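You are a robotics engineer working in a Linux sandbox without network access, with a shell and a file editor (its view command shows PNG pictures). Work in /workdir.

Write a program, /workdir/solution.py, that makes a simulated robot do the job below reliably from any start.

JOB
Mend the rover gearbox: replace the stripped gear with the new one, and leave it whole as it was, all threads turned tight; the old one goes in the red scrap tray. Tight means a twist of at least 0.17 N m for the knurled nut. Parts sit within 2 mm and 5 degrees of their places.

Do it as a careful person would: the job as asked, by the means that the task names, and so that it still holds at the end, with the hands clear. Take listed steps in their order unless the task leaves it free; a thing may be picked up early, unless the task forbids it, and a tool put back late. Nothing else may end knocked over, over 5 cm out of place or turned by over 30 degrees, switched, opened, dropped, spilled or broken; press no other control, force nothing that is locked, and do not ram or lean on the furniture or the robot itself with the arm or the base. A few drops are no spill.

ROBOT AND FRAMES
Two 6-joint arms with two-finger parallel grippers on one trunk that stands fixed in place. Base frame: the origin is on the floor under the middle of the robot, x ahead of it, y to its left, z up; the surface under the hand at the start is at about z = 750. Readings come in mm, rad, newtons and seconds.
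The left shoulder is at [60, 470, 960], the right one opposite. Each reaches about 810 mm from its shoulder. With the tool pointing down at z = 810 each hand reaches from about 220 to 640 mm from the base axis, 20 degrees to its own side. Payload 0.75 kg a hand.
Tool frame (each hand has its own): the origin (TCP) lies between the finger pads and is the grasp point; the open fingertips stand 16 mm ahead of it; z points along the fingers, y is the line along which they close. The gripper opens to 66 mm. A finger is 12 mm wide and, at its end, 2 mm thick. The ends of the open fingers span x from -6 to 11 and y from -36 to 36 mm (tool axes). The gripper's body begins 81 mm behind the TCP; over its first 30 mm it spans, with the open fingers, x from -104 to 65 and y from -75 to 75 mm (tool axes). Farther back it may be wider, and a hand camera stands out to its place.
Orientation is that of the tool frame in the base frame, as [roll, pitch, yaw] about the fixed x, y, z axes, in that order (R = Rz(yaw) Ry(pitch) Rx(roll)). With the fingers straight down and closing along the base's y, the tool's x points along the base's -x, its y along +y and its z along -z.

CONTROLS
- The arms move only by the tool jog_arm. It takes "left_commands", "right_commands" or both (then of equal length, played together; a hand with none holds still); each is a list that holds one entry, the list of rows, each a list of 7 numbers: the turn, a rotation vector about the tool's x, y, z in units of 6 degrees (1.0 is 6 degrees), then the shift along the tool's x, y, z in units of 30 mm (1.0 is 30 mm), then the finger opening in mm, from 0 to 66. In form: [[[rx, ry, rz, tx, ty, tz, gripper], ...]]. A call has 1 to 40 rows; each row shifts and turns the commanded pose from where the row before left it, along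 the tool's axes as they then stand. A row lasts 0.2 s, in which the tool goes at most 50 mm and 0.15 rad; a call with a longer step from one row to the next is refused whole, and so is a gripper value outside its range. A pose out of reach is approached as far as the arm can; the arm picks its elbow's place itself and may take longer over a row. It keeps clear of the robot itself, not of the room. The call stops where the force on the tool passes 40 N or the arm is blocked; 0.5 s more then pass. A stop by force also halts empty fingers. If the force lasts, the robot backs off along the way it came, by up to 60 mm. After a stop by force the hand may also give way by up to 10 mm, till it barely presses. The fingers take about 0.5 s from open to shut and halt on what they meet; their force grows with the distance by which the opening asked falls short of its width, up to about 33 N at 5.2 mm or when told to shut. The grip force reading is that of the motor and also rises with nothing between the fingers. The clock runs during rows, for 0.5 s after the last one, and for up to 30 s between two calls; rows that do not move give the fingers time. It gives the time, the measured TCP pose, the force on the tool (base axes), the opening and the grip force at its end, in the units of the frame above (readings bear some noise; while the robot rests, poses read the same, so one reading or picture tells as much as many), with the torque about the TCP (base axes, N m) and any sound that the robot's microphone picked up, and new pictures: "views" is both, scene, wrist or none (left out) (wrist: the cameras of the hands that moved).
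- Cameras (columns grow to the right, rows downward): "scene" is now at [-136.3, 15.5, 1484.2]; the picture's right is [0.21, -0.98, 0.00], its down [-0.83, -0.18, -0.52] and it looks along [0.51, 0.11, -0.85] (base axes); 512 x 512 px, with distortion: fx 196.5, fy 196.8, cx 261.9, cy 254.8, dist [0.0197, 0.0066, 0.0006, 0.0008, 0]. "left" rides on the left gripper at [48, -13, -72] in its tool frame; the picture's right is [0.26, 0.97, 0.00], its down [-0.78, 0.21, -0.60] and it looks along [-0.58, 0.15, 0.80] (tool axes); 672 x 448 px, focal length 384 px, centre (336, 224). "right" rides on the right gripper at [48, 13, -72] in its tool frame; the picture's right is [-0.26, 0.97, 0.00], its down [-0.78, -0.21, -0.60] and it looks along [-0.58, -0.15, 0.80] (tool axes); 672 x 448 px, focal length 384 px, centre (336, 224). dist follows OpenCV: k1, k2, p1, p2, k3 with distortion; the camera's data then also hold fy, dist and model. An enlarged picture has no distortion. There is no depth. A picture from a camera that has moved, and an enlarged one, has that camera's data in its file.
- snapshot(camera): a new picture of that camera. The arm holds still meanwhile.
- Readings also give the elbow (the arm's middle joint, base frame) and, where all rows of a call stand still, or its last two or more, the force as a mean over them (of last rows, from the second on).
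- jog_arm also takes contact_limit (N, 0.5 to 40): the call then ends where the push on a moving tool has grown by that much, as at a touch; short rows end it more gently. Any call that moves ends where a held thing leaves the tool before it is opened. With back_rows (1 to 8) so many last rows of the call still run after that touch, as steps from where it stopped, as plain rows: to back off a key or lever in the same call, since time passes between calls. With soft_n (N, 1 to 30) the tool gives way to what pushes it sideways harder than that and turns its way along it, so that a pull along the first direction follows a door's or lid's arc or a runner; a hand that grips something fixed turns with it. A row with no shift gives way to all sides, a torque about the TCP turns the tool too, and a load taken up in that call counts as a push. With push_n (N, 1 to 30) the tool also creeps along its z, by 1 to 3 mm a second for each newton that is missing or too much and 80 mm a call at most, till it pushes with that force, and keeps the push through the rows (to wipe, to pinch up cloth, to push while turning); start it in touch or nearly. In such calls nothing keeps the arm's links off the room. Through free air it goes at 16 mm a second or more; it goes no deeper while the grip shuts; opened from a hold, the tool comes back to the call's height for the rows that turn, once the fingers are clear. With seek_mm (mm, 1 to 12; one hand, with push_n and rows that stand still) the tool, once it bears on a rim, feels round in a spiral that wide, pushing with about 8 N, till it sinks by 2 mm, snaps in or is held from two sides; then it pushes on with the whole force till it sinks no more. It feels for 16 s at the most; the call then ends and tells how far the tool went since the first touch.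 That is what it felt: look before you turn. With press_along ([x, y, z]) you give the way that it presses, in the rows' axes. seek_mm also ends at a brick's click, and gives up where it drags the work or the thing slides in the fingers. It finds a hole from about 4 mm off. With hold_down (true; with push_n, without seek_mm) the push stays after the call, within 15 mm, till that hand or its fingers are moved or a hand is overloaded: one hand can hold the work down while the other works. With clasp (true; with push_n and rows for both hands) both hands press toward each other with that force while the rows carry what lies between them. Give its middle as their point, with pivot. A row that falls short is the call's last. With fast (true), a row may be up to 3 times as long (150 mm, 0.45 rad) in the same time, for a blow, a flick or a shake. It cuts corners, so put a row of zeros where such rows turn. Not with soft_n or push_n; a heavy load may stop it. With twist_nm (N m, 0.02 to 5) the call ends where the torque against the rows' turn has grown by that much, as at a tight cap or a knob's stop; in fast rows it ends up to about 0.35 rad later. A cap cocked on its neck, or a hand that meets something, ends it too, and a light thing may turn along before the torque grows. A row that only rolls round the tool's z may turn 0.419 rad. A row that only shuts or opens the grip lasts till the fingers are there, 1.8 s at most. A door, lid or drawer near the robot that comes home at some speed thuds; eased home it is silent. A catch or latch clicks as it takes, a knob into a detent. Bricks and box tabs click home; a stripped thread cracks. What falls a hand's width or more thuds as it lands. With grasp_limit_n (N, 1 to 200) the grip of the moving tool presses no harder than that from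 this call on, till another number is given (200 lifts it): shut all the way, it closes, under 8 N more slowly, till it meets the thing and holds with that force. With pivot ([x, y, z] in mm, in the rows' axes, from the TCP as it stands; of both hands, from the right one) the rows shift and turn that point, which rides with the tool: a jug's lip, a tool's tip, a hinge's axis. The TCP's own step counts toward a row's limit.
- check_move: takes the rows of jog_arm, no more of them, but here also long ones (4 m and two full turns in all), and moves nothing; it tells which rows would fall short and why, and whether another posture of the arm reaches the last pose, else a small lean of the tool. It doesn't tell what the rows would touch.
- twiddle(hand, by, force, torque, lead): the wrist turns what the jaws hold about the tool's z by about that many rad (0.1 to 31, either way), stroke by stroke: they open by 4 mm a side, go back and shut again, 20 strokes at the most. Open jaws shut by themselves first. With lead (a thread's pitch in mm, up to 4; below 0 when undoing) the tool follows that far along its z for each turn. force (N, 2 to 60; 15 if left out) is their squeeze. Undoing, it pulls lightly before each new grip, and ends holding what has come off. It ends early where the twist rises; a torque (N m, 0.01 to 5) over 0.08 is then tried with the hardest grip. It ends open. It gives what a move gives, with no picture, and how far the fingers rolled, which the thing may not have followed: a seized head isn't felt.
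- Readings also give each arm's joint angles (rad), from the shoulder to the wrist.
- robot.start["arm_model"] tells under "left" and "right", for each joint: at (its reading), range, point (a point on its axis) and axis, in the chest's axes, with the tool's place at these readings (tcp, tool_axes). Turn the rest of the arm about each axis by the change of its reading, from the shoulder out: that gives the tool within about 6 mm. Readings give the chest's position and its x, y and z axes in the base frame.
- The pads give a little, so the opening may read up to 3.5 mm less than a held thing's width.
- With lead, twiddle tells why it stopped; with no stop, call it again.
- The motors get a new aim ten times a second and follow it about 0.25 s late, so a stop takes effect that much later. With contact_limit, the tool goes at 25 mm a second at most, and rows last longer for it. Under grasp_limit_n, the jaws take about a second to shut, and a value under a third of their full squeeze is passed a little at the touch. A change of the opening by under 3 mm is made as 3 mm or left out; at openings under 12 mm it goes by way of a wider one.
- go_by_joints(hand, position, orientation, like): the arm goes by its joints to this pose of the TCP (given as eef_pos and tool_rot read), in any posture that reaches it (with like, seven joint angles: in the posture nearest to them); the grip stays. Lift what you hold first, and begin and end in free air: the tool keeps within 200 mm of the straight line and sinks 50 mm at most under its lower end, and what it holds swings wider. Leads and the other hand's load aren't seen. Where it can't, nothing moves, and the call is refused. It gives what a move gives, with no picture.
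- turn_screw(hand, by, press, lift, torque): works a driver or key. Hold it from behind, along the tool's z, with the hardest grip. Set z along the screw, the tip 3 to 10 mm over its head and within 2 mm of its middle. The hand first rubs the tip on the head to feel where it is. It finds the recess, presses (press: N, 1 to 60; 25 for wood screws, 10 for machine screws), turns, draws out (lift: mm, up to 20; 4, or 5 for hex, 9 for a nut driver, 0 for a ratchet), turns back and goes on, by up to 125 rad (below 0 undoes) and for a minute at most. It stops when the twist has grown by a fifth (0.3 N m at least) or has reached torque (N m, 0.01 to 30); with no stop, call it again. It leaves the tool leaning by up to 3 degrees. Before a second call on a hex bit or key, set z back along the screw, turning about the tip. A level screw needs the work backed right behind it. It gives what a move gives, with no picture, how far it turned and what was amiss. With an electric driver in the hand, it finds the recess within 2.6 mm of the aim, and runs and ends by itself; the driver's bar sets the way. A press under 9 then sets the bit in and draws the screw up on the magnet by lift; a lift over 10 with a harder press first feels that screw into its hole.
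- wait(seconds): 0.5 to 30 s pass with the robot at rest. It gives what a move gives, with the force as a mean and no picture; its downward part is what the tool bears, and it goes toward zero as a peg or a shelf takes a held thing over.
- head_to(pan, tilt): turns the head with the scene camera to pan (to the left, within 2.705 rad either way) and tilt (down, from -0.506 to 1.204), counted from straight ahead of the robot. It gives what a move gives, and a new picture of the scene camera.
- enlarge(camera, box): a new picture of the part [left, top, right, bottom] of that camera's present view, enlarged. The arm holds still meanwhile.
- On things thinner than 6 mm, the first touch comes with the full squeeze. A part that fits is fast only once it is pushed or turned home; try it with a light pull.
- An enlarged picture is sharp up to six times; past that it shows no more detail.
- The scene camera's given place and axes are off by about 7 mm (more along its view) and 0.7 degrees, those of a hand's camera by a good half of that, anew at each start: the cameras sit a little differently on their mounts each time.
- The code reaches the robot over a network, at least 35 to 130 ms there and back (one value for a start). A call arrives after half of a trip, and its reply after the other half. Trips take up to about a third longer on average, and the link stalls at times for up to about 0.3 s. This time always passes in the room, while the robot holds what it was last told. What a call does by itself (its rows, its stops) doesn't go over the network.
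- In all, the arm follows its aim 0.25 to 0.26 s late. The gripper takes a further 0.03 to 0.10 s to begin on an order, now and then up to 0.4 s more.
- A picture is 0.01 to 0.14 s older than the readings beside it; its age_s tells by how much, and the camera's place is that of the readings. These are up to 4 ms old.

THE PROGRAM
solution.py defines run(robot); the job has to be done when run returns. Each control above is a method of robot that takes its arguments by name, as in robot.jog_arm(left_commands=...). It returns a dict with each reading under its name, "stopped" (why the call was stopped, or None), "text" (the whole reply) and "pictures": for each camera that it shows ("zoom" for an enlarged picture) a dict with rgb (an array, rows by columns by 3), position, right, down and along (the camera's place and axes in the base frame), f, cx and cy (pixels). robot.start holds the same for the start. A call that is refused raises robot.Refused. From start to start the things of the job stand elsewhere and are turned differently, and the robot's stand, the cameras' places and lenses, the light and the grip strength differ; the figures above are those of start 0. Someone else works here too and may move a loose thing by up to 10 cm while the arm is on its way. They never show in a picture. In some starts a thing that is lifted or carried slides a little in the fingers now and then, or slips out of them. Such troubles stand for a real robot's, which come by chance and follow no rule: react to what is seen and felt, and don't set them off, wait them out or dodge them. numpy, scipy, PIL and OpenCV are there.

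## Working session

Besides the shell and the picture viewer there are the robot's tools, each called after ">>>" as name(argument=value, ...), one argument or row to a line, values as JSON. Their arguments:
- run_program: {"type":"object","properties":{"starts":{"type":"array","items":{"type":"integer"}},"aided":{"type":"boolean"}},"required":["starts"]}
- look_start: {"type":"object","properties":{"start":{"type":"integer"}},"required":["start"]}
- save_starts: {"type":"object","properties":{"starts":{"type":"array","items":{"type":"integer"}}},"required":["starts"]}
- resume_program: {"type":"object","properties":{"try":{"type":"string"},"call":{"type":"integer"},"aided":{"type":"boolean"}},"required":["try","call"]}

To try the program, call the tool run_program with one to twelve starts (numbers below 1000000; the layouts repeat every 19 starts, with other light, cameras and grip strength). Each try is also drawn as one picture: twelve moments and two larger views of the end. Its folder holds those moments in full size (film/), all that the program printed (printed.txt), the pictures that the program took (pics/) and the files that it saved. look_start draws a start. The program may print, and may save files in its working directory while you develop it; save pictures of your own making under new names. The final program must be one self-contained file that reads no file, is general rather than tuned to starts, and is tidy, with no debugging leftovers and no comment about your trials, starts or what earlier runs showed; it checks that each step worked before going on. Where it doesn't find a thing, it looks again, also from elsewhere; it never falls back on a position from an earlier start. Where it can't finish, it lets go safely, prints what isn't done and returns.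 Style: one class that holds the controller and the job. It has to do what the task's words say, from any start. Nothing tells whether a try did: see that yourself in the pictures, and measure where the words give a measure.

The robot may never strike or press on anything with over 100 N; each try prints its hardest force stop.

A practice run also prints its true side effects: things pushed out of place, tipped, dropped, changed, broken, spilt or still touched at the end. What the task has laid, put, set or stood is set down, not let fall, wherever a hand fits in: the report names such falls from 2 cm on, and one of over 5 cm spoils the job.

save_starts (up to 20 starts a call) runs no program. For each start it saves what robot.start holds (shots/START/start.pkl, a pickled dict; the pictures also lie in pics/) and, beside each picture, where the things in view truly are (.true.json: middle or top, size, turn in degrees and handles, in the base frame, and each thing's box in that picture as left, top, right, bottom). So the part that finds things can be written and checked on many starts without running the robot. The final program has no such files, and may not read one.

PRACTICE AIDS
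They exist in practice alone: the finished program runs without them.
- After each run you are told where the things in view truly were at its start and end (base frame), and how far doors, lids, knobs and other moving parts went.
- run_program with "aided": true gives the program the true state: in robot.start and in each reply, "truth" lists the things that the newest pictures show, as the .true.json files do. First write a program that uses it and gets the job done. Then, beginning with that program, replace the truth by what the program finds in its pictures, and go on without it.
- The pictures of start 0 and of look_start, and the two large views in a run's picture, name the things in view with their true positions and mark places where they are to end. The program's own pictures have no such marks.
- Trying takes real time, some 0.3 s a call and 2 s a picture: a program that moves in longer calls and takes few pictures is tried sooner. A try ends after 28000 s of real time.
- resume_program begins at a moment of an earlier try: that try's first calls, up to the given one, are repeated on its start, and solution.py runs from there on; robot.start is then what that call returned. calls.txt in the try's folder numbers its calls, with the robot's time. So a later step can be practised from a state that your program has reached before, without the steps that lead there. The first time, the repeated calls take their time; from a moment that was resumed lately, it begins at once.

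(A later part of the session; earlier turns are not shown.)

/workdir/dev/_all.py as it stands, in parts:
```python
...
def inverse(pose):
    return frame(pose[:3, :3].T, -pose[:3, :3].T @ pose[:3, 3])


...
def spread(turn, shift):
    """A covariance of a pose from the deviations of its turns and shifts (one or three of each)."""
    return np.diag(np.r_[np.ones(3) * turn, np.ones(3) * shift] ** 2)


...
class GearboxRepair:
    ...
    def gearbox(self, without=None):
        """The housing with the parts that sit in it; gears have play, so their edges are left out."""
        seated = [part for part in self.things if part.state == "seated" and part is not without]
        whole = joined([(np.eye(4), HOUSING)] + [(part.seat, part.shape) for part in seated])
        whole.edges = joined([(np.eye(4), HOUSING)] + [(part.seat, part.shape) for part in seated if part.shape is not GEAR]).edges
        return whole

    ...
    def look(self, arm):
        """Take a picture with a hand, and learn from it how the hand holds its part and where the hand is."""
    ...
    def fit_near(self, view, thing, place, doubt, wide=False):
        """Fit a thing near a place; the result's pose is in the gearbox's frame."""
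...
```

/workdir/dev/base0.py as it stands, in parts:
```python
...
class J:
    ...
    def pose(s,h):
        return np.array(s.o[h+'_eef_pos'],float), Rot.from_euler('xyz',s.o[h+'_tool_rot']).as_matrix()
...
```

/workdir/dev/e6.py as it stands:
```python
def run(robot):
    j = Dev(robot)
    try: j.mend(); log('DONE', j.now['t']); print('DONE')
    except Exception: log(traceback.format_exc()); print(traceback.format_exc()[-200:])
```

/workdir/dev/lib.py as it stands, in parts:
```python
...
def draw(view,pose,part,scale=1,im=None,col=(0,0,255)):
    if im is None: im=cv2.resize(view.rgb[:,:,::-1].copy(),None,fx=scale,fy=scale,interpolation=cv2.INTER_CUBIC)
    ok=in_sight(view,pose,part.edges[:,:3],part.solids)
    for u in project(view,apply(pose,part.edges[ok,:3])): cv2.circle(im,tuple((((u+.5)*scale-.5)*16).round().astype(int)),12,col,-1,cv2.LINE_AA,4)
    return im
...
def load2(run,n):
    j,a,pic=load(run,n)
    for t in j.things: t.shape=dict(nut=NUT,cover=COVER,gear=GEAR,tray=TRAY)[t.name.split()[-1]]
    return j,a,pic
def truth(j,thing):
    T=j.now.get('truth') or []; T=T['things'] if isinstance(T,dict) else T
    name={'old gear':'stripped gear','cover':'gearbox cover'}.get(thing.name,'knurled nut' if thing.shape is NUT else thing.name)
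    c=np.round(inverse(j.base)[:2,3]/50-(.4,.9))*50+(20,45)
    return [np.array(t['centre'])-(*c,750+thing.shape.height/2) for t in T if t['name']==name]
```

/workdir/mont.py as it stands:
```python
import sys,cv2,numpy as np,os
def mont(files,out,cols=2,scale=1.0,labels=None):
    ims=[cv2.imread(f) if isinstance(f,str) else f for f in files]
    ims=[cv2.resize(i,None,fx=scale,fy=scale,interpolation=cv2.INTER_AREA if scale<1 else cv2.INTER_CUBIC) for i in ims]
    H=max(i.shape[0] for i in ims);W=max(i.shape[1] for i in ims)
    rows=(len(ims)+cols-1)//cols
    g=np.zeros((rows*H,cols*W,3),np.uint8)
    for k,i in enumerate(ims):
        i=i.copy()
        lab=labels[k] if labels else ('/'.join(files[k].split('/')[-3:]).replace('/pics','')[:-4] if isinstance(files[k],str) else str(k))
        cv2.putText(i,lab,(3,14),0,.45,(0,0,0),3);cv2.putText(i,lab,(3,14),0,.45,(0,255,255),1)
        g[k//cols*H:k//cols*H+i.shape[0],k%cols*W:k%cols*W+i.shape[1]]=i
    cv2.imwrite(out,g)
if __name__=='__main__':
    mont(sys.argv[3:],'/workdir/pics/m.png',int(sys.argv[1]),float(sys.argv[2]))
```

```bash
cd /workdir && dev/lg.py 017_start45 356 445 2 | cut -c1-140; dev/lg.py 017_start45 690 712 2 | cut -c1-140 | head -30
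```

```text
356 jog5 l [7.9,319.9,18.3] m[0.3,-0.6,0.1] tilt [0.1,0.1] roll 1.08 gap 45.4 F [0,0.6,1.2] 0.06
357 jog5 l [7.3,320,18.8] m[-0.4,-0.5,0.5] tilt [0,0.1] roll 1.08 gap 45.4 F [1.2,0.3,1.3] 0
358 jog2 l [7.5,320,18.8] m[-0.2,-0.6,0.5] tilt [0.1,0.1] roll 1.08 gap 23.7 F [0.9,-0.8,5.2] -0.01
359 jog4 l [9,321.5,38.4] m[-7.8,2.5,-13.1] tilt [0.2,0.1] roll 1.08 gap 23.7 F [0.5,0,-1.8] -0.02
360 hold right nut OK 25 0.56 [3.11,-0.13,9.02] tilt [0.7,0] T[12,325,21],-129,0
## 360 start_thread [left,right nut]
361 jog36 l [4.6,-59.7,148.6] m[6.6,8.8,-0.4] tilt [2.2,-1.9] roll -2.9 gap 23.7 F [-2.6,2,0.7] -0.02
362 hold right nut OK 28 0.6 [3.18,-0.03,9.31] tilt [-0.5,-0] T[4,-63,128],59,3
363 jog6 l [1.4,-62.9,129.3] m[3.5,5.3,0] tilt [2.5,-2.1] roll -2.91 gap 23.7 F [1.5,-1,0.7] -0.03
364 jog6 l [-3.9,-68.7,129.6] m[-1.8,-0.5,0.4] tilt [2.3,-1.8] roll -2.92 gap 23.7 F [-0.7,0.4,0.8] 0.03
365 jog6 l [-2.6,-68.1,127.8] m[-0.6,0.1,-1.4] tilt [2.3,-2.2] roll -2.91 gap 23.7 F [-3.3,3.3,-0.1] 0
366 hold right nut OK 32 0.7 [3.32,-0.04,9.16] tilt [-1.1,-0] T[-3,-72,108],59,4
367 jog6 l [-2,-68.7,128.9] m[0.1,-0.7,0.8] tilt [2.6,-2.6] roll -2.9 gap 23.7 F [-0.4,-0.9,1.2] -0.01
368 jog6 l [-0.6,-69.1,130] m[1.6,-1.1,1.9] tilt [2.7,-3] roll -2.9 gap 23.7 F [0.5,-0.8,0.7] 0.03
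369 jog6 l [-1.4,-66.6,126.3] m[0.8,1.4,-1.8] tilt [2.6,-2.8] roll -2.9 gap 23.9 F [-1.2,-0.1,0.6] 0.01
370 jog6 l [-1.6,-65.7,128.4] m[0.6,2.3,0.3] tilt [2.6,-2.6] roll -2.9 gap 23.3 F [-1.3,1.6,1] 0.04
371 jog6 l [-3.8,-70.6,128.5] m[-1.6,-2.6,0.4] tilt [2.8,-2.7] roll -2.91 gap 23.1 F [0.7,-0.9,0.8] 0.03
372 jog2 l [-3.4,-69.9,126.7] m[-1.2,-1.9,2.2] tilt [2.8,-2.9] roll -2.91 gap 23.1 F [1.6,-2.9,9.4] 0.08
373 jog1 l [-3.3,-70,127.3] m[-1.1,-2,4.6] tilt [2.9,-3] roll -2.91 gap 23.1 F [1.2,-4,9.6] 0
## -> lower 4.662759200288832
374 jog12 l [1.8,-74.1,128.1] m[3.3,-5.9,6.2] tilt [2.7,-3.2] roll -0.01 gap 23.1 F [-7.5,6.4,6.7] 0.05
375 jog8 l [-4,-67.3,123.8] m[-1.9,0.6,1.5] tilt [2.3,-2.3] roll 2.88 gap 23.1 F [-6,6.7,6.3] 0.06
376 jog4 l [-4.3,-67,125.4] m[-2.8,2.9,-26.5] tilt [2.2,-2.2] roll 2.88 gap 23.1 F [-2.1,3.5,-18.8] -0.06
## -> comes_off False
377 jog19 l [-2.7,-69.1,136.2] m[-0.5,1.2,-12.5] tilt [1.9,-2.1] roll -2.9 gap 45.2 F [4.4,-4.4,-0.8] -0.04
378 jog6 l [-1.4,-68.5,120.8] m[0.2,0.3,-1.5] tilt [2.3,-2.6] roll -2.9 gap 45.2 F [-1.2,1.1,0] -0.01
379 fit right nut OK 34 0.67 [1.4,-72.4,107.2] yaw 0 tilt [0.5,0.2] T[0,-72,105],97,0
380 jog6 l [-1.5,-68.4,126.9] m[0.1,0.4,1.6] tilt [2.6,-2.9] roll -2.9 gap 45.2 F [-0.7,-0.9,0.9] 0.04
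381 fit right nut OK 38 0.76 [1.4,-72.1,107.6] yaw 0 tilt [0.4,0.6] T[0,-72,105],97,0
382 jog2 l [-0.6,-66.8,125.5] m[1.1,2,0.2] tilt [2.5,-2.6] roll -2.9 gap 23.4 F [-1.3,0.7,4.1] -0.07
383 jog15 l [-2.2,-69.1,122.9] m[-0.8,-0.3,-2] tilt [2.4,-2.5] roll 2.88 gap 23.3 F [2.1,-2.7,6.7] 0.07
## -> tighten False
384 jog19 l [-2,-68.8,139.9] m[0.3,1.4,-9.8] tilt [1.9,-2.1] roll -2.9 gap 45.2 F [2.4,-3.6,-0.1] -0.03
385 jog6 l [-2.5,-68.4,118.8] m[-0.9,0.4,-4.5] tilt [2.4,-2.4] roll -2.91 gap 45.2 F [0.6,-1.6,1.4] -0.01
386 jog6 l [-1.2,-70.1,128.7] m[0.4,-1.3,5.4] tilt [2.6,-2.9] roll -2.9 gap 45.2 F [-0.6,-0.3,1.5] 0.02
387 jog6 l [-0.8,-67.6,122.3] m[0.8,1.2,-1] tilt [2.5,-2.8] roll -2.9 gap 45.2 F [0.1,-1.1,1.5] -0.03
388 fit right nut OK 36 0.72 [1.2,-71.8,105.4] yaw 0 tilt [0.3,0.4] T[0,-72,104],126,0
389 jog2 l [-1,-67.4,120.7] m[0.8,1.5,-2.5] tilt [2.5,-2.8] roll -2.9 gap 23.4 F [-2.6,1.4,3.2] -0.08
390 jog15 l [-2.3,-68.8,118] m[-0.9,-0,-4.8] tilt [2.2,-2.4] roll 2.88 gap 23.3 F [0.9,-1.1,6.2] 0.04
## -> tighten False
391 jog19 l [-1.4,-69.8,141.3] m[1,0.5,-7.8] tilt [2,-2.3] roll -2.9 gap 45.2 F [1.9,-2.5,-0.2] -0.05
392 jog6 l [-0.7,-69.3,123.3] m[0.9,-0.6,0.5] tilt [2.6,-2.9] roll -2.91 gap 45.2 F [0,0.2,1.7] -0.05
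393 fit right nut OK 33 0.67 [1,-72,104.6] yaw 0 tilt [0.3,0.3] T[0,-72,103],157,0
394 jog2 l [-1,-68.6,120.7] m[0.7,0.2,-1.9] tilt [2.5,-2.6] roll -2.91 gap 23.4 F [2.6,-3,5.8] 0.01
395 jog15 l [-1.8,-69.4,117.5] m[-0.5,-0.8,-4.9] tilt [2.3,-2.5] roll 2.88 gap 23.3 F [2,-3.1,6.2] 0.06
## -> tighten False
396 jog19 l [-1.9,-69.1,141.1] m[0.5,1.2,-7] tilt [2.1,-2.3] roll -2.9 gap 45.2 F [0.4,-0.8,0.4] -0.06
397 jog6 l [-2.2,-69,118.8] m[-0.6,-0.2,-3] tilt [2.3,-2.3] roll -2.91 gap 45.2 F [-2.8,3.5,1.2] 0.06
398 jog6 l [-1.1,-70,124.7] m[0.5,-1.2,2.9] tilt [2.5,-2.6] roll -2.91 gap 45.2 F [-0.1,0,1.3] -0.05
399 jog6 l [-0.7,-67.2,118.8] m[1,1.5,-3] tilt [2.4,-2.5] roll -2.91 gap 45.2 F [-4.9,5,0.8] -0.04
400 fit right nut OK 34 0.69 [1.4,-71.7,103.7] yaw 0 tilt [0.4,0.4] T[0,-72,102],-173,0
401 jog6 l [-1.1,-70.2,125.2] m[0.5,-1.4,3.4] tilt [2.7,-2.9] roll -2.91 gap 45.2 F [-0.9,0.5,1.6] -0.01
402 jog6 l [-4.5,-65.7,118.2] m[-2.9,3,-3.6] tilt [2,-2.2] roll -2.91 gap 45.5 F [-0.7,0.5,6.6] -0.14
403 jog6 l [2.2,-72.3,125.6] m[3.8,-3.5,3.8] tilt [2.6,-2.9] roll -2.91 gap 45.2 F [0,0,0.9] 0.05
404 fit right nut OK 37 0.74 [1.3,-72.4,105.3] yaw 0 tilt [0.5,0.4] T[0,-72,102],-173,0
405 jog6 l [-2.2,-67.5,122.3] m[-0.6,1.3,-1.1] tilt [2.5,-2.5] roll -2.91 gap 45.2 F [0.1,-0.1,1.1] 0.01
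406 jog6 l [-0.7,-68.4,123.3] m[0.9,0.3,-0] tilt [2.8,-2.8] roll -2.91 gap 45.2 F [-0.5,-0.5,1.3] -0.06
407 fit right nut OK 21 0.41 [1.2,-72.6,105.8] yaw -0 tilt [0.6,-0] T[0,-72,102],-173,0
408 jog2 l [-1.2,-67.9,119.9] m[0.4,0.8,-3.5] tilt [2.5,-2.4] roll -2.91 gap 23.4 F [1.8,-2.4,7.8] 0.02
409 jog15 l [-2,-69,118.5] m[-0.9,-0.5,-4.5] tilt [2.2,-2.4] roll 2.87 gap 23.3 F [0.6,-0.7,4.9] 0.11
## -> tighten False
410 jog19 l [-3.3,-68.5,136] m[-0.9,1.9,-12.4] tilt [1.5,-1.7] roll -2.89 gap 45.2 F [-2.3,3.7,-1.5] -0.03
411 jog6 l [-1.7,-69.6,121.8] m[-0.1,-0.9,-0.1] tilt [2.5,-2.6] roll -2.9 gap 45.2 F [0.2,-0.8,1.3] -0.07
412 fit right nut OK 31 0.61 [1,-72.1,103.8] yaw 0 tilt [0.4,0.3] T[0,-72,101],-143,0
413 jog2 l [-1,-69.3,120.4] m[0.6,-0.5,-1.6] tilt [2.4,-2.7] roll -2.9 gap 23.4 F [2.7,-3.2,4.7] 0.01
414 jog15 l [-1,-69.7,118.1] m[0.2,-1.2,-3.4] tilt [2.5,-2.6] roll 2.88 gap 23.3 F [3.3,-4.3,5.6] 0.08
## -> tighten False
415 jog19 l [-2.7,-67.5,134.8] m[-0.3,3,-12.7] tilt [1.3,-1.3] roll -2.9 gap 45.2 F [-1.8,1.8,-0.8] -0.04
416 jog6 l [-3,-68.2,119.8] m[-1.4,0.6,-1.2] tilt [2,-2.1] roll -2.91 gap 45.4 F [-3.4,5.4,3.9] -0.09
417 jog6 l [0,-70.1,122.5] m[1.6,-1.3,1.5] tilt [2.3,-2.5] roll -2.91 gap 45.2 F [-0.8,0.3,1.7] -0.04
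418 jog6 l [-2.8,-66.7,119.1] m[-1.2,2.1,-2] tilt [1.9,-1.9] roll -2.91 gap 45.2 F [-4.2,5.1,1.8] -0.05
419 fit right nut OK 32 0.63 [0.9,-72.2,102.8] yaw 0 tilt [0.4,0.3] T[0,-72,100],-113,0
420 jog6 l [-0.4,-69.8,122.2] m[1.2,-1,1.3] tilt [2.1,-2.4] roll -2.91 gap 45.2 F [-1.6,1.8,1.2] 0.05
421 jog6 l [-0.6,-69.5,122.8] m[1,-0.7,1.8] tilt [2.3,-2.6] roll -2.91 gap 45.2 F [0.1,-0.8,1.4] 0.01
422 jog6 l [-1,-69.1,120.7] m[0.6,-0.3,-0.3] tilt [2.4,-2.6] roll -2.91 gap 45.2 F [-0.2,-0.6,1.4] 0
423 fit right nut OK 30 0.6 [1.3,-72.3,102.8] yaw 0 tilt [0.4,0.4] T[0,-72,100],-113,0
424 jog2 l [0.1,-68,119.3] m[1.7,0.8,-1.7] tilt [2.3,-2.4] roll -2.91 gap 23.4 F [2.7,-3.1,7.7] 0.02
425 jog15 l [-2.2,-68.9,117.8] m[-1,-0.4,-2.7] tilt [2.1,-2.4] roll 2.88 gap 23.3 F [0.1,1.5,3] 0.11
## -> tighten False
426 jog19 l [-2.4,-67.8,136.4] m[-0.1,2.7,-10.3] tilt [1.6,-1.6] roll -2.9 gap 45.2 F [-1,1.5,-1.6] -0.04
427 jog6 l [-2.8,-68.4,119.3] m[-1.2,0.4,-0.8] tilt [2.2,-2.3] roll -2.91 gap 45.4 F [0.8,-0.8,9.9] -0.05
428 jog6 l [-0.7,-69,120.3] m[0.9,-0.2,0.2] tilt [2.5,-2.6] roll -2.91 gap 45.2 F [0.4,-1.4,1.1] -0.01
429 fit right nut OK 29 0.58 [1.3,-72,102.1] yaw 0 tilt [0.4,0.3] T[0,72,99],81,0 [0,-72,99],-83,0
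430 jog2 l [-1,-69.1,119.1] m[0.6,-0.3,-1] tilt [2.1,-2.4] roll -2.91 gap 23.4 F [-4.6,4.7,1.3] -0.01
431 STOP row 7 (left hand): the torque grew by the amount asked
431 jog15 l [4.3,-72.6,120] m[0,0,0] tilt [2.4,-2.6] roll -0.73 gap 23.4 F [-3.9,4.1,-3.1] -0.14
432 STOP row 3 (left hand): the torque grew by the amount asked
432 jog61 l [4.2,-72.4,119.3] m[0,0,0] tilt [2.3,-2.6] roll -0.68 gap 23.4 F [-2.2,3.5,-2.2] -0.19
433 jog1 l [4.2,-72.5,119.8] m[0,-0.1,0.5] tilt [2.5,-2.7] roll -0.67 gap 23.4 F [-2.9,4.4,-3.7] 0.2
434 jog1 l [4.5,-72.6,120.2] m[0.2,-0.3,1] tilt [2.4,-2.6] roll -0.64 gap 23.4 F [-4.4,5.2,-3.2] 0.2
435 jog1 l [4.2,-72.3,119.5] m[-0.1,0,0.2] tilt [2.4,-2.6] roll -0.61 gap 23.4 F [-2.5,4,-3.6] 0.14
436 jog1 l [4.4,-72.5,119.8] m[0.1,-0.2,0.6] tilt [2.4,-2.6] roll -0.59 gap 23.4 F [2.2,-2,2.2] 0.28
437 jog1 l [4.7,-72.6,120.1] m[0.4,-0.3,0.9] tilt [2.3,-2.5] roll -0.56 gap 23.4 F [1,0.8,5.3] 0.33
438 jog1 l [3.5,-73.3,119.5] m[-0.8,-1,0.4] tilt [2.4,-2.6] roll -0.53 gap 23.4 F [-4.5,3.7,-1.8] 0.38
## -> tighten True
439 jog3 l [0.2,-74.1,119.4] m[-4.7,0.5,-9.2] tilt [2.8,-3.4] roll -0.54 gap 45.2 F [6.4,-6.3,2.1] -0.09
440 jog3 l [-2.8,-71.3,146.1] m[-5,4.8,-21.6] tilt [2.9,-3.7] roll -0.55 gap 45.4 F [0.7,0,-1.8] -0.03
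441 fit right nut OK 35 0.7 [1.5,-71.2,102.5] yaw -0 tilt [0.6,-0.1] T[0,72,99],81,0 [0,-72,99],146,0
## 441 unscrew [left,right nut]
442 jog13 l [-5.6,-67.6,142.8] m[-3.7,2.6,-4] tilt [1.9,-2.7] roll 2.88 gap 45.4 F [-2.7,3.1,-0.6] 0.02
443 jog6 l [-7.2,-68.5,121.5] m[-4.5,1.2,0.9] tilt [2.3,-3.1] roll 2.89 gap 45.4 F [-1.9,0.7,0.3] 0
444 jog6 l [-3.6,-71.5,122.3] m[-0.9,-1.8,1.6] tilt [2.3,-3] roll 2.89 gap 45.4 F [-1.7,2,1.1] 0.07
445 jog6 l [-3.1,-70.2,120.6] m[-0.4,-0.5,-0.1] tilt [2.4,-3.3] roll 2.89 gap 45.4 F [-0.3,-0.5,0.8] 0.04
690 jog2 l [-2.1,-69.5,124.5] m[0,-1.7,1.1] tilt [2.1,-2.7] roll -2.9 gap 24.1 F [-4.6,4.9,1.6] 0.02
691 jog1 l [-0.5,-69.5,124.5] m[1.5,-1.7,4] tilt [2.3,-2.9] roll -2.9 gap 24.1 F [1.1,-3.1,7.3] 0.02
## -> lower 2.6934104683151645
692 jog12 l [1.5,-75.9,123] m[2.8,-8.1,3.6] tilt [1.7,-2.6] roll 0 gap 23.5 F [-7.1,5.4,4] 0.09
693 jog8 l [-0.5,-69.5,118.7] m[1.2,-2,-1.3] tilt [2.2,-2.5] roll 2.89 gap 23.1 F [2.6,-2.8,6.3] 0.05
694 jog4 l [2.4,-72.7,144.4] m[0.3,-0.5,-2.6] tilt [3,-3.5] roll 2.9 gap 23.1 F [-5,4.6,-0.2] -0.03
695 jog4 l [3.3,-73.9,160.4] m[-0.8,0.4,-17.3] tilt [3.6,-4.4] roll 2.9 gap 23.1 F [5.5,-5.2,-1] 0.08
## -> comes_off True
697 jog56 l [0.3,-68.8,147.4] m[2.3,-1,-0.9] tilt [2,-2.4] roll -2.89 gap 23.1 F [-4.4,4.7,-1.2] 0.03
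698 hold right nut OK 25 0.6 [7.71,-0.05,2.48] tilt [8.1,-0.6] T[1,-75,132],97,7
699 jog6 l [-1.8,-68.2,123.6] m[1.2,-2.7,1.4] tilt [2.2,-2.8] roll -2.88 gap 23.1 F [-1.3,1.8,0.9] 0.02
700 jog6 l [-3.4,-64.9,120.9] m[-0.4,0.6,-1.2] tilt [2.2,-2.8] roll -2.89 gap 23.1 F [-0.6,-0.6,0.4] 0
701 hold right nut OK 18 0.44 [5.9,0.15,3.01] tilt [6.4,-0.5] T[-1,-71,108],97,2
702 jog6 l [-1.9,-65.6,123.8] m[0.4,1.2,2] tilt [2.3,-2.9] roll -2.89 gap 23.1 F [0.9,-0.2,0.9] 0.02
703 jog6 l [-2.4,-64.5,119.3] m[-0.1,2.3,-2.5] tilt [2.1,-2.5] roll -2.89 gap 23.4 F [-3.2,2.9,0] 0.01
704 jog6 l [-2.2,-67.2,120.3] m[0.1,-0.4,-1.5] tilt [1.9,-2.3] roll -2.89 gap 23.1 F [-4.9,5.4,0.3] -0.02
705 jog6 l [-1.2,-68.7,123.8] m[1.1,-1.9,1.9] tilt [3,-3.1] roll -2.9 gap 23.7 F [0.2,0.6,1.3] -0.05
706 jog6 l [-1.8,-64.6,119.7] m[0.4,2.2,-2.1] tilt [2.8,-2.9] roll -2.9 gap 23.1 F [-0.3,0.4,0.7] 0.05
707 jog2 l [-2.2,-64.8,119.1] m[0.1,2,3.4] tilt [2.7,-2.9] roll -2.9 gap 23.1 F [-6.1,7.8,3.8] 0.01
## -> lower 2.813568575887345
708 jog12 l [7.5,-77.6,118.9] m[9,-10.8,4] tilt [3.2,-3.5] roll -0.01 gap 23.1 F [3.8,-3.6,7.2] 0.1
709 jog8 l [7.5,-77.6,118.9] m[9.4,-11,3.6] tilt [3.2,-3.5] roll -0.01 gap 23.1 F [3.8,-3.6,7.2] 0.1
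## raised start_thread Refused(row 1 steps farther than a row can; nothing moved)
Traceback (most recent call last):
 File "solution.py",line 1358,in f
 try: r = inner(self,*a,**k)
 ~~~~~^^^^^^^^^^^^^^^
 File "solution.py",line 1160,in start_thread
 self.turn_nut(arm,nut,STROKE)
 ~~~~~~~~~~~~~^^^^^^^^^^^^^^^^^^
```

```bash
cd /workdir && dev/lg.py 017_start45 0 445 3 | grep "sight\|CHECK" | awk '/CHECK/{print ""; print; next}{printf "%s:%s%s/%s%s | ", $1,$4,$5,$6,$8}' | cut -c1-900; cat dev/lib.py
```

```text
7:OK175/0.5[-2.1,7.7,-5.9] | 9:OK165/0.48[1.3,0.8,-0.1] | 12:OK225/0.61[-4.7,16.9,-3.3] | 14:OK180/0.5[0.9,-2.3,-0.3] | 
CHECK take_off_left_nut call 17 t 25.5
20:OK81/0.46[0.2,-1.8,0.8] | 25:OK48/0.49[0.1,-0.6,-1.1] | 31:OK49/0.5[-0.2,-0.1,0.4] | 38:OK45/0.47[0.1,-0.6,-0.1] | 43:OK41/0.45[0.2,-0.2,-0.4] | 49:OK50/0.5[0.1,-0.4,0.5] | 54:OK48/0.48[0.5,0.1,0.4] | 60:OK42/0.43[0.1,-0.4,0.3] | 66:OK73/0.49[0.4,-0.2,-0.1] | 68:--0/0[0,0,0] | 76:--0/0[0,0,0] | 
CHECK take_off_right_nut call 76 t 141.6
81:--29/0.37[-1.5,0.1,-2.6] | 86:--51/0.35[-3.3,-8.5,-1] | 92:OK57/0.38[-1,0.3,1] | 97:OK67/0.44[0.5,0.2,0.5] | 102:OK69/0.45[0.3,0.5,-1.1] | 108:OK60/0.39[0.7,0.2,1.8] | 113:OK59/0.39[-0.3,-0.2,-0.3] | 115:OK64/0.42[0.4,-0.2,0.4] | 120:OK63/0.41[-0.1,0.1,-0.2] | 123:OK66/0.43[-0.2,-0.7,1.3] | 125:OK66/0.43[-0.3,-0.4,0.1] | 131:--18/0.39[-1.3,-0.4,-5.4] | 133:--0/0[0,0,0] | 142:--8/0.82[-0.3,0.6,-1.1] | 
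CHECK take_off_cover call 142 t 268.6
147:OK81/0.63[-0.5,-0.1,-1.9] | 150:OK61/0.55[-0.3,-0,0.6] | 155:--0/0[0,0,0] | 157:--15/0.86[3.9,0.8,0.9] | 166:OK32/0.93[5.1,1.7,0.3] | 
CHECK scrap_old_gear call 166 t 301.5
171:--24/0.48[-0.3,0.9,-0.8] | 174:--24/0.55[0.2,0.7,-0.1] | 179:--29/0.6[0.3,0.3,-0.3] | 181:--16/0.74[-0.1,-0.8,1] | 183:--13/0.67[-2.5,-0.7,-2.8] | 190:--10/0.49[-2,-0.3,-1.6] | 
CHECK put_in_new_gear call 190 t 334.4
192:--23/0.76[-2.1,-1.2,0.6] | 195:--10/0.98[-0.9,0.3,-1] | 200:--12/0.99[-1.7,0,-1.6] | 202:OK32/0.41[-0.2,0.4,-0.3] | 205:--27/0.44[0.6,-0.2,0.1] | 220:--31/0.33[-0.2,-0.5,-0.5] | 222:OK38/0.37[0.2,-0.5,0.4] | 224:--33/0.32[0.1,0.2,0.4] | 231:--25/0.41[0.1,0,-0.8] | 233:--30/0.42[0.3,0,-0.5] | 236:--26/0.42[0.1,-0.7,0.4] | 249:--32/0.32[0.4,-0,0.4] | 
CHECK put_in_cover call 249 t 411.7
251:--29/0.92[0.6,-0.2,0.2] | 254:--13/0.91[0,0.1,-0.2] | 259:--13/0.93[-0.4,0.4,-0.7] | 261:--0/0[0,0,0] | 264:--0/0[0,0,0] | 278:--14/0.19[0.1,-0.5,0.2] | 
CHECK screw_on_left_nut call 278 t 447.1
280:--0/0[0,0,0] | 282:--0/0[0,0,0] | 288:--0/0[0,0,0] | 291:--27/0.7[-0.5,0.6,0.2] | 294:--21/0.56[0,0.5,1.6] | 308:--26/0.35[-0.1,0.5,1.2] | 313:--26/0.36[-0,1.2,0.3] | 319:--25/0.34[-0.5,0.9,0.2] | 324:--24/0.36[-0.2,1.3,0] | 329:--26/0.37[-0.3,0.8,0.3] | 335:--25/0.36[-0,0.6,0.5] | 347:OK64/0.42[0,-0.2,-0.1] | 
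CHECK screw_on_right_nut call 347 t 586.5
349:--0/0[0,0,0] | 352:--0/0[0,0,0] | 360:--0/0[0,0,0] | 362:OK50/0.4[-0.4,-0,2.5] | 366:OK44/0.44[-0.7,0,0.3] | 379:OK61/0.43[-0.5,0.5,-0.1] | 381:OK62/0.43[-0.3,-0.1,-0] | 388:OK58/0.41[-0.9,-0.6,-0.4] | 393:OK60/0.42[-0.5,-0.2,-0.5] | 400:OK61/0.43[-0.4,-0.7,1.1] | 404:OK65/0.44[0.1,0.2,-0.6] | 407:OK61/0.42[0,0.1,0.6] | 412:OK62/0.44[0.1,-0,-0.1] | 419:OK59/0.42[0.3,0.1,-0.1] | 423:OK62/0.44[-0.2,0.2,-0] | 429:OK62/0.44[-0.3,-0.3,-0.4] | 441:--45/0.33[-1.7,-0.9,-3.3] | 
import sys,glob,pickle,time
sys.path[:0]=['/workdir','/workdir/dev']
open('/workdir/dev/_all.py','w').write(''.join(open(f).read() for f in sorted(glob.glob('/workdir/src/[a-z]_*.py'))));exec(compile(open('/workdir/dev/_all.py').read(),'/workdir/dev/_all.py','exec'))
from mont import mont
np.set_printoptions(suppress=True,linewidth=200)
def draw(view,pose,part,scale=1,im=None,col=(0,0,255)):
    if im is None: im=cv2.resize(view.rgb[:,:,::-1].copy(),None,fx=scale,fy=scale,interpolation=cv2.INTER_CUBIC)
    ok=in_sight(view,pose,part.edges[:,:3],part.solids)
    for u in project(view,apply(pose,part.edges[ok,:3])): cv2.circle(im,tuple((((u+.5)*scale-.5)*16).round().astype(int)),12,col,-1,cv2.LINE_AA,4)
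    return im
def load(run,n):
    d=pickle.load(open(f'/workdir/runs/{run}/v{n:04d}.pkl','rb'));j=GearboxRepair.__new__(GearboxRepair);j.__dict__.update(d['state']);j.note=lambda *a:None
    name,pic=list(d['reply']['pictures'].items())[-1];j.robot=SimpleNamespace(snapshot=lambda **k:d['reply'],enlarge=lambda **k:d['reply'])
    return j,({a.name:a for a in j.arms}.get(name)),pic
def load2(run,n):
    j,a,pic=load(run,n)
    for t in j.things: t.shape=dict(nut=NUT,cover=COVER,gear=GEAR,tray=TRAY)[t.name.split()[-1]]
    return j,a,pic
def truth(j,thing):
    T=j.now.get('truth') or []; T=T['things'] if isinstance(T,dict) else T
    name={'old gear':'stripped gear','cover':'gearbox cover'}.get(thing.name,'knurled nut' if thing.shape is NUT else thing.name)
    c=np.round(inverse(j.base)[:2,3]/50-(.4,.9))*50+(20,45)
    return [np.array(t['centre'])-(*c,750+thing.shape.height/2) for t in T if t['name']==name]
```

```bash
cd /workdir/dev && cat > ov.py <<'EOF'
# ov.py COLS SCALE RUN calls... : overlay of the gearbox fit (red) and of every non-lost thing's fit (blue)
from lib import *
ims=[];lab=[]
for x in sys.argv[3:]:
    if not x.isdigit(): run=glob.glob('/workdir/runs/'+x+'*')[0].split('/')[-1];continue
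    j,a,pic=load2(run,int(x)); v=j.look(a); cam=inverse(v.camera)
    im=draw(v,cam,j.gearbox(),2)
    for t in j.things:
        if t.state in('on pins','loose'):
            f=j.fit_near(v,t,t.pose,spread((.02,.02,.1),(1,1,2.5))); im=draw(v,cam@f.pose,t.shape,2,im,(255,0,0)); print(x,t.name,round(f.share,2),f.pose[:3,3].round(1),truth(j,t))
        if t is a.held: im=draw(v,inverse(a.mount)@t.in_hand,t.shape,2,im,(255,0,255))
    ims.append(im);lab.append(run[4:]+' '+x)
mont(ims,'/workdir/pics/m.png',int(sys.argv[1]),float(sys.argv[2])/2,lab)
EOF
python3 ov.py 1 1.6 017_start45 429 335
```

```text
429 right nut 0.58 [  1.3 -71.9 102.1] [array([ 0., 72., 99.]), array([  0., -72.,  99.])]
429 old gear 0.55 [ -74.9 -163.8   10.7] [array([ -75. , -164. ,    3.5])]
429 scrap tray 0.73 [ -72.9 -164.2    4.3] [array([ -75., -165.,    0.])]
335 left nut 0.68 [-0.6 72.2 98.9] [array([ 0., 72., 99.]), array([ 11., 324.,   0.])]
335 right nut 0.0 [  2.7 322.1   0.2] [array([ 0., 72., 99.]), array([ 11., 324.,   0.])]
335 old gear 0.0 [ -73.3 -164.7    6.9] [array([ -75. , -164. ,    3.5])]
335 scrap tray 0.0 [ -71.2 -164.9    0.1] [array([ -75., -165.,    0.])]
```

View /workdir/pics/m.png

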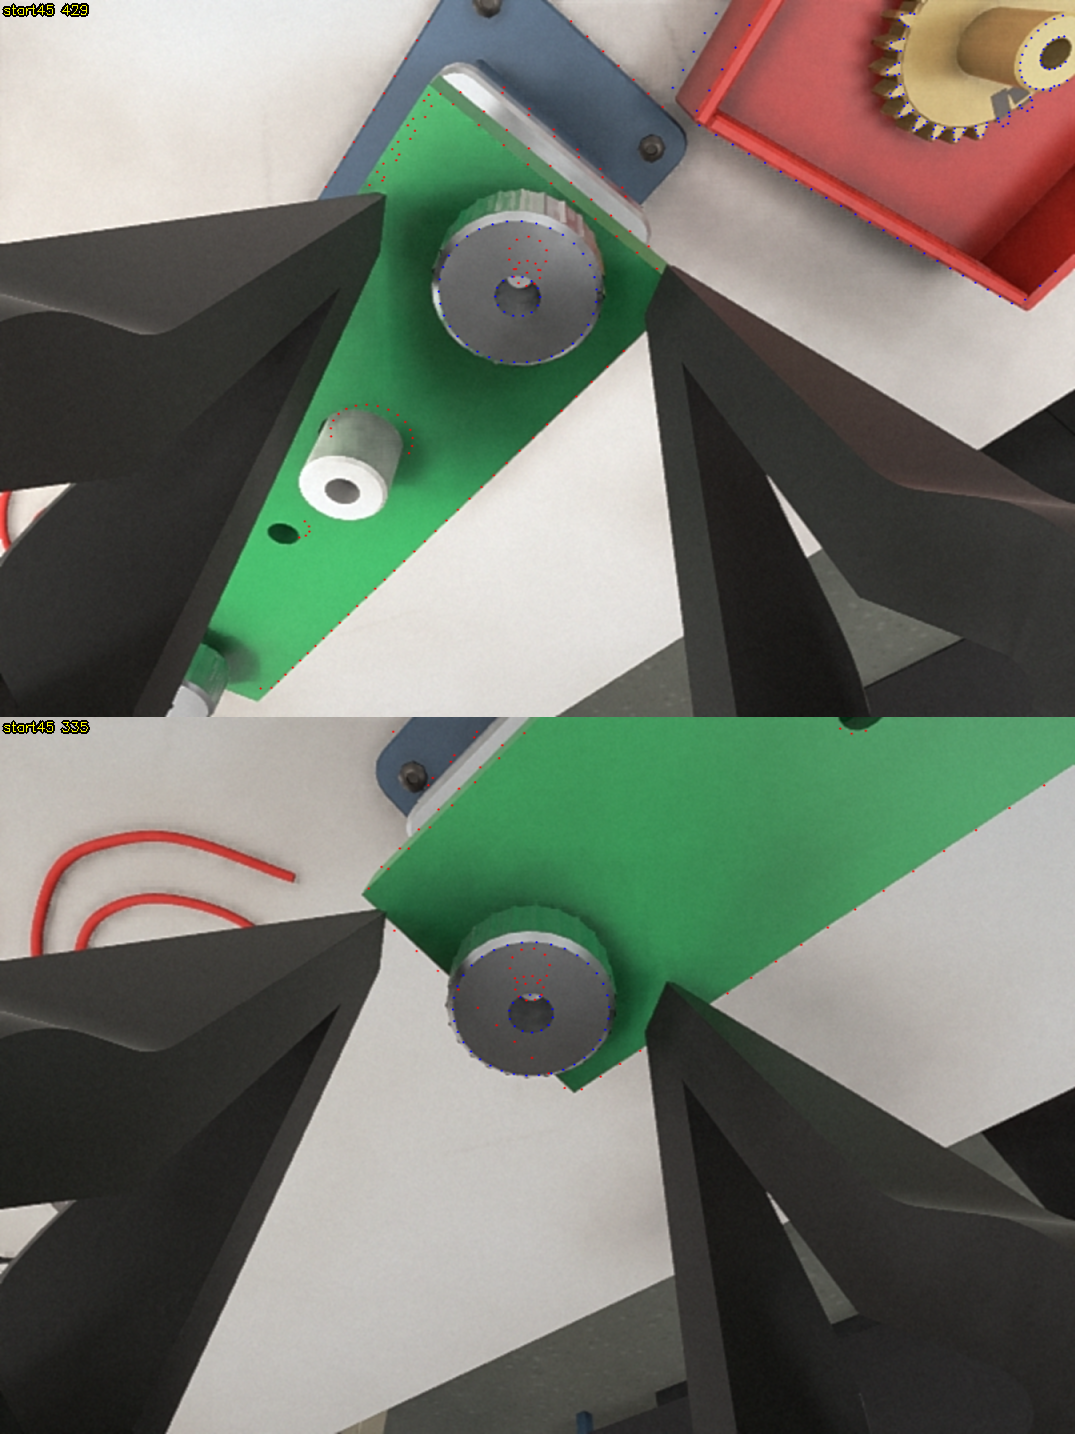

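```bash
cd /workdir && dev/lg.py 017_start44 160 182 3 | grep -v " jog" | cut -c1-130 | head -30; dev/lg.py 017_start45 219 224 1; dev/lg.py 017_start38 0 600 0 | grep -v "tighten False\|^## -> (\|^## -> \[\| -- " | cut -c1-100 | tail -42
```

```text
161 sight l OK 32 0.98 [-0.12,-0.1,0.22] [1.4,-0.1,0.1] maha 0.3
161 fit cover OK 79 0.76 [-113.5,152.1,0.4] yaw 0.4 tilt [0.2,0.2] T[-113,153,0],-89,0
CHECK scrap_old_gear call 161 t 302.5
## 161 scrap [old gear]
## 161 find [scrap tray]
164 fit scrap tray OK 49 0.39 [-27.6,-175.2,-2.4] yaw 152.9 tilt [0.3,-0] T[-28,-175,0],-27,0
## -> (left,17.2) 0.2 s
## 164 take [left,old gear,[10.5,0,35.8]]
166 sight l -- 11 0.36 [-0,-0.01,0.11] [0.7,0.3,-0.1] maha 0.2
166 fit old gear OK 50 0.38 [0.3,-19.6,77.6] yaw -8.4 tilt [0.2,-0.1] T[2,-20,76.5],-91,0
168 sight l -- 15 0.43 [0.16,-0.15,-0.27] [-0,-0.3,0.1] maha 1.1
168 fit old gear -- 53 0.33 [0.4,-19.4,77] yaw -8 tilt [0.4,-0.2]
## raised take LookupError(the old gear is not where it was)
## raised scrap LookupError(the old gear is not where it was)
## 168 find [old gear]
171 fit old gear OK 34 0.39 [68,-10.1,-0.1] yaw 0.5 tilt [-0.1,-0] T[2,-20,76.5],-91,0
171 fit old gear -- 23 0.13 [-127.6,74.8,-1.3] yaw -4.5 tilt [0,-0]
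171 fit old gear -- 28 0.16 [-130.2,216.2,-0] yaw -5 tilt [0,-0]
171 fit old gear -- 39 0.22 [203.1,-208,0.1] yaw 0.8 tilt [-0,0]
171 fit old gear -- 31 0.18 [307.5,-86.6,2.7] yaw 1 tilt [-0,-0.1]
171 fit old gear -- 44 0.25 [205.6,-105.5,2.4] yaw -1.9 tilt [0,0]
## 171 scrap [old gear]
## 171 find [scrap tray]
172 fit scrap tray OK 50 0.4 [-27.5,-175.1,-2.6] yaw 153 tilt [0.3,-0] T[-28,-175,0],-27,0
## -> None 1.3 s
## 172 put_aside [old gear,]
## -> (left,0) 0.1 s
## -> (right,4.3) 0.1 s
## -> [-128,-2,0] 0.2 s
## 173 take [left,old gear,[2.5,0,37]]
220 fit new gear OK 75 0.4 [0.4,-18.9,79.9] yaw 52 tilt [0.7,-0.5] T[0,-20,76.5],-46,0
## raised put_in LookupError(the new gear does not sit right)
## 220 put_in [new gear]
## -> (left,0) 0 s
## 220 take [left,new gear,[2.5,0,37]]
222 fit new gear OK 80 0.42 [0.1,-19,79.6] yaw 52 tilt [0.7,-0.6] T[0,-20,76.5],-46,0
224 fit new gear OK 73 0.43 [0.4,-19.6,77.8] yaw 52 tilt [0.7,-0.6] T[0,-20,76.5],-46,0
## -> lower -0.5642286572952742
## -> slide_home True
CHECK put_in_cover call 253 t 430.6
## 253 put_in [cover]
## 253 take [left,cover,[3.5,0,17.5]]
## -> lower 22.278423767381938
## 278 feel_for_hole [left]
279 STOP row 3 (left hand): it sank and bears again,or is held from two sides
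## -> lower 15.980579878315567
## -> lower 16.26337332956747
## -> lower 15.710487795079771
## -> lower 15.716572525407187
## -> lower 15.7066284409931
## -> slide_home False
## -> lower 22.546883628767375
## 302 feel_for_hole [left]
303 STOP row 3 (left hand): it sank and bears again,or is held from two sides
## -> lower 16.683284204527297
## -> lower 16.566686719673214
## -> lower 16.697853130274382
## -> lower 16.240566868549934
## -> lower 14.522799534523585
## -> slide_home False
## -> lower -0.4869520833609897
## -> slide_home True
CHECK screw_on_left_nut call 337 t 556.3
## 337 screw_on [left nut]
## 337 take [left,left nut,[3,0,18.5]]
## 350 start_thread [left,left nut]
## -> lower 0.026028083698790283
## -> comes_off False
409 STOP row 21 (left hand): the torque grew by the amount asked
## -> tighten True
CHECK screw_on_right_nut call 418 t 699.6
## 418 screw_on [right nut]
## 418 take [left,right nut,[3,0,18.5]]
## 431 start_thread [left,right nut]
## -> lower -0.05005697287089106
## -> comes_off False
481 STOP row 23 (left hand): the torque grew by the amount asked
## -> tighten True
DONE 843.7
```

```bash
cd /workdir/dev && python3 ov.py 2 1.0 017_start44 166 168 017_start45 220 017_start38 263 | grep -v " 0.0 \["
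```

```text
166 new gear 0.32 [64.7 71.1  1. ] [array([66. , 71. , -0.5])]
166 scrap tray 0.58 [ -29.4 -175.2   -0.1] [array([ -28., -175.,    0.])]
168 new gear 0.49 [64.7 71.7  0.6] [array([66. , 71. , -0.5])]
168 scrap tray 0.71 [ -28.5 -175.1    0.6] [array([ -28., -175.,    0.])]
220 old gear 0.41 [ -75.3 -163.8    5.9] [array([ -75. , -164. ,    3.5])]
220 new gear 0.4 [  0.4 -18.9  79.9] [array([  0. , -20. ,  76.5])]
220 scrap tray 0.52 [ -75.3 -165.6    0.2] [array([ -75., -165.,    0.])]Traceback (most recent call last):
  File "/workdir/dev/ov.py", line 6, in <module>
    j,a,pic=load2(run,int(x)); v=j.look(a); cam=inverse(v.camera)
            ~~~~~^^^^^^^^^^^^
  File "/workdir/dev/lib.py", line 16, in load2
    j,a,pic=load(run,n)
            ~~~~^^^^^^^
  File "/workdir/dev/lib.py", line 12, in load
    d=pickle.load(open(f'/workdir/runs/{run}/v{n:04d}.pkl','rb'));j=GearboxRepair.__new__(GearboxRepair);j.__dict__.update(d['state']);j.note=lambda *a:None
                  ~~~~^^^^^^^^^^^^^^^^^^^^^^^^^^^^^^^^^^^^^^^^^^
FileNotFoundError: [Errno 2] No such file or directory: '/workdir/runs/017_start38/v0263.pkl'
```

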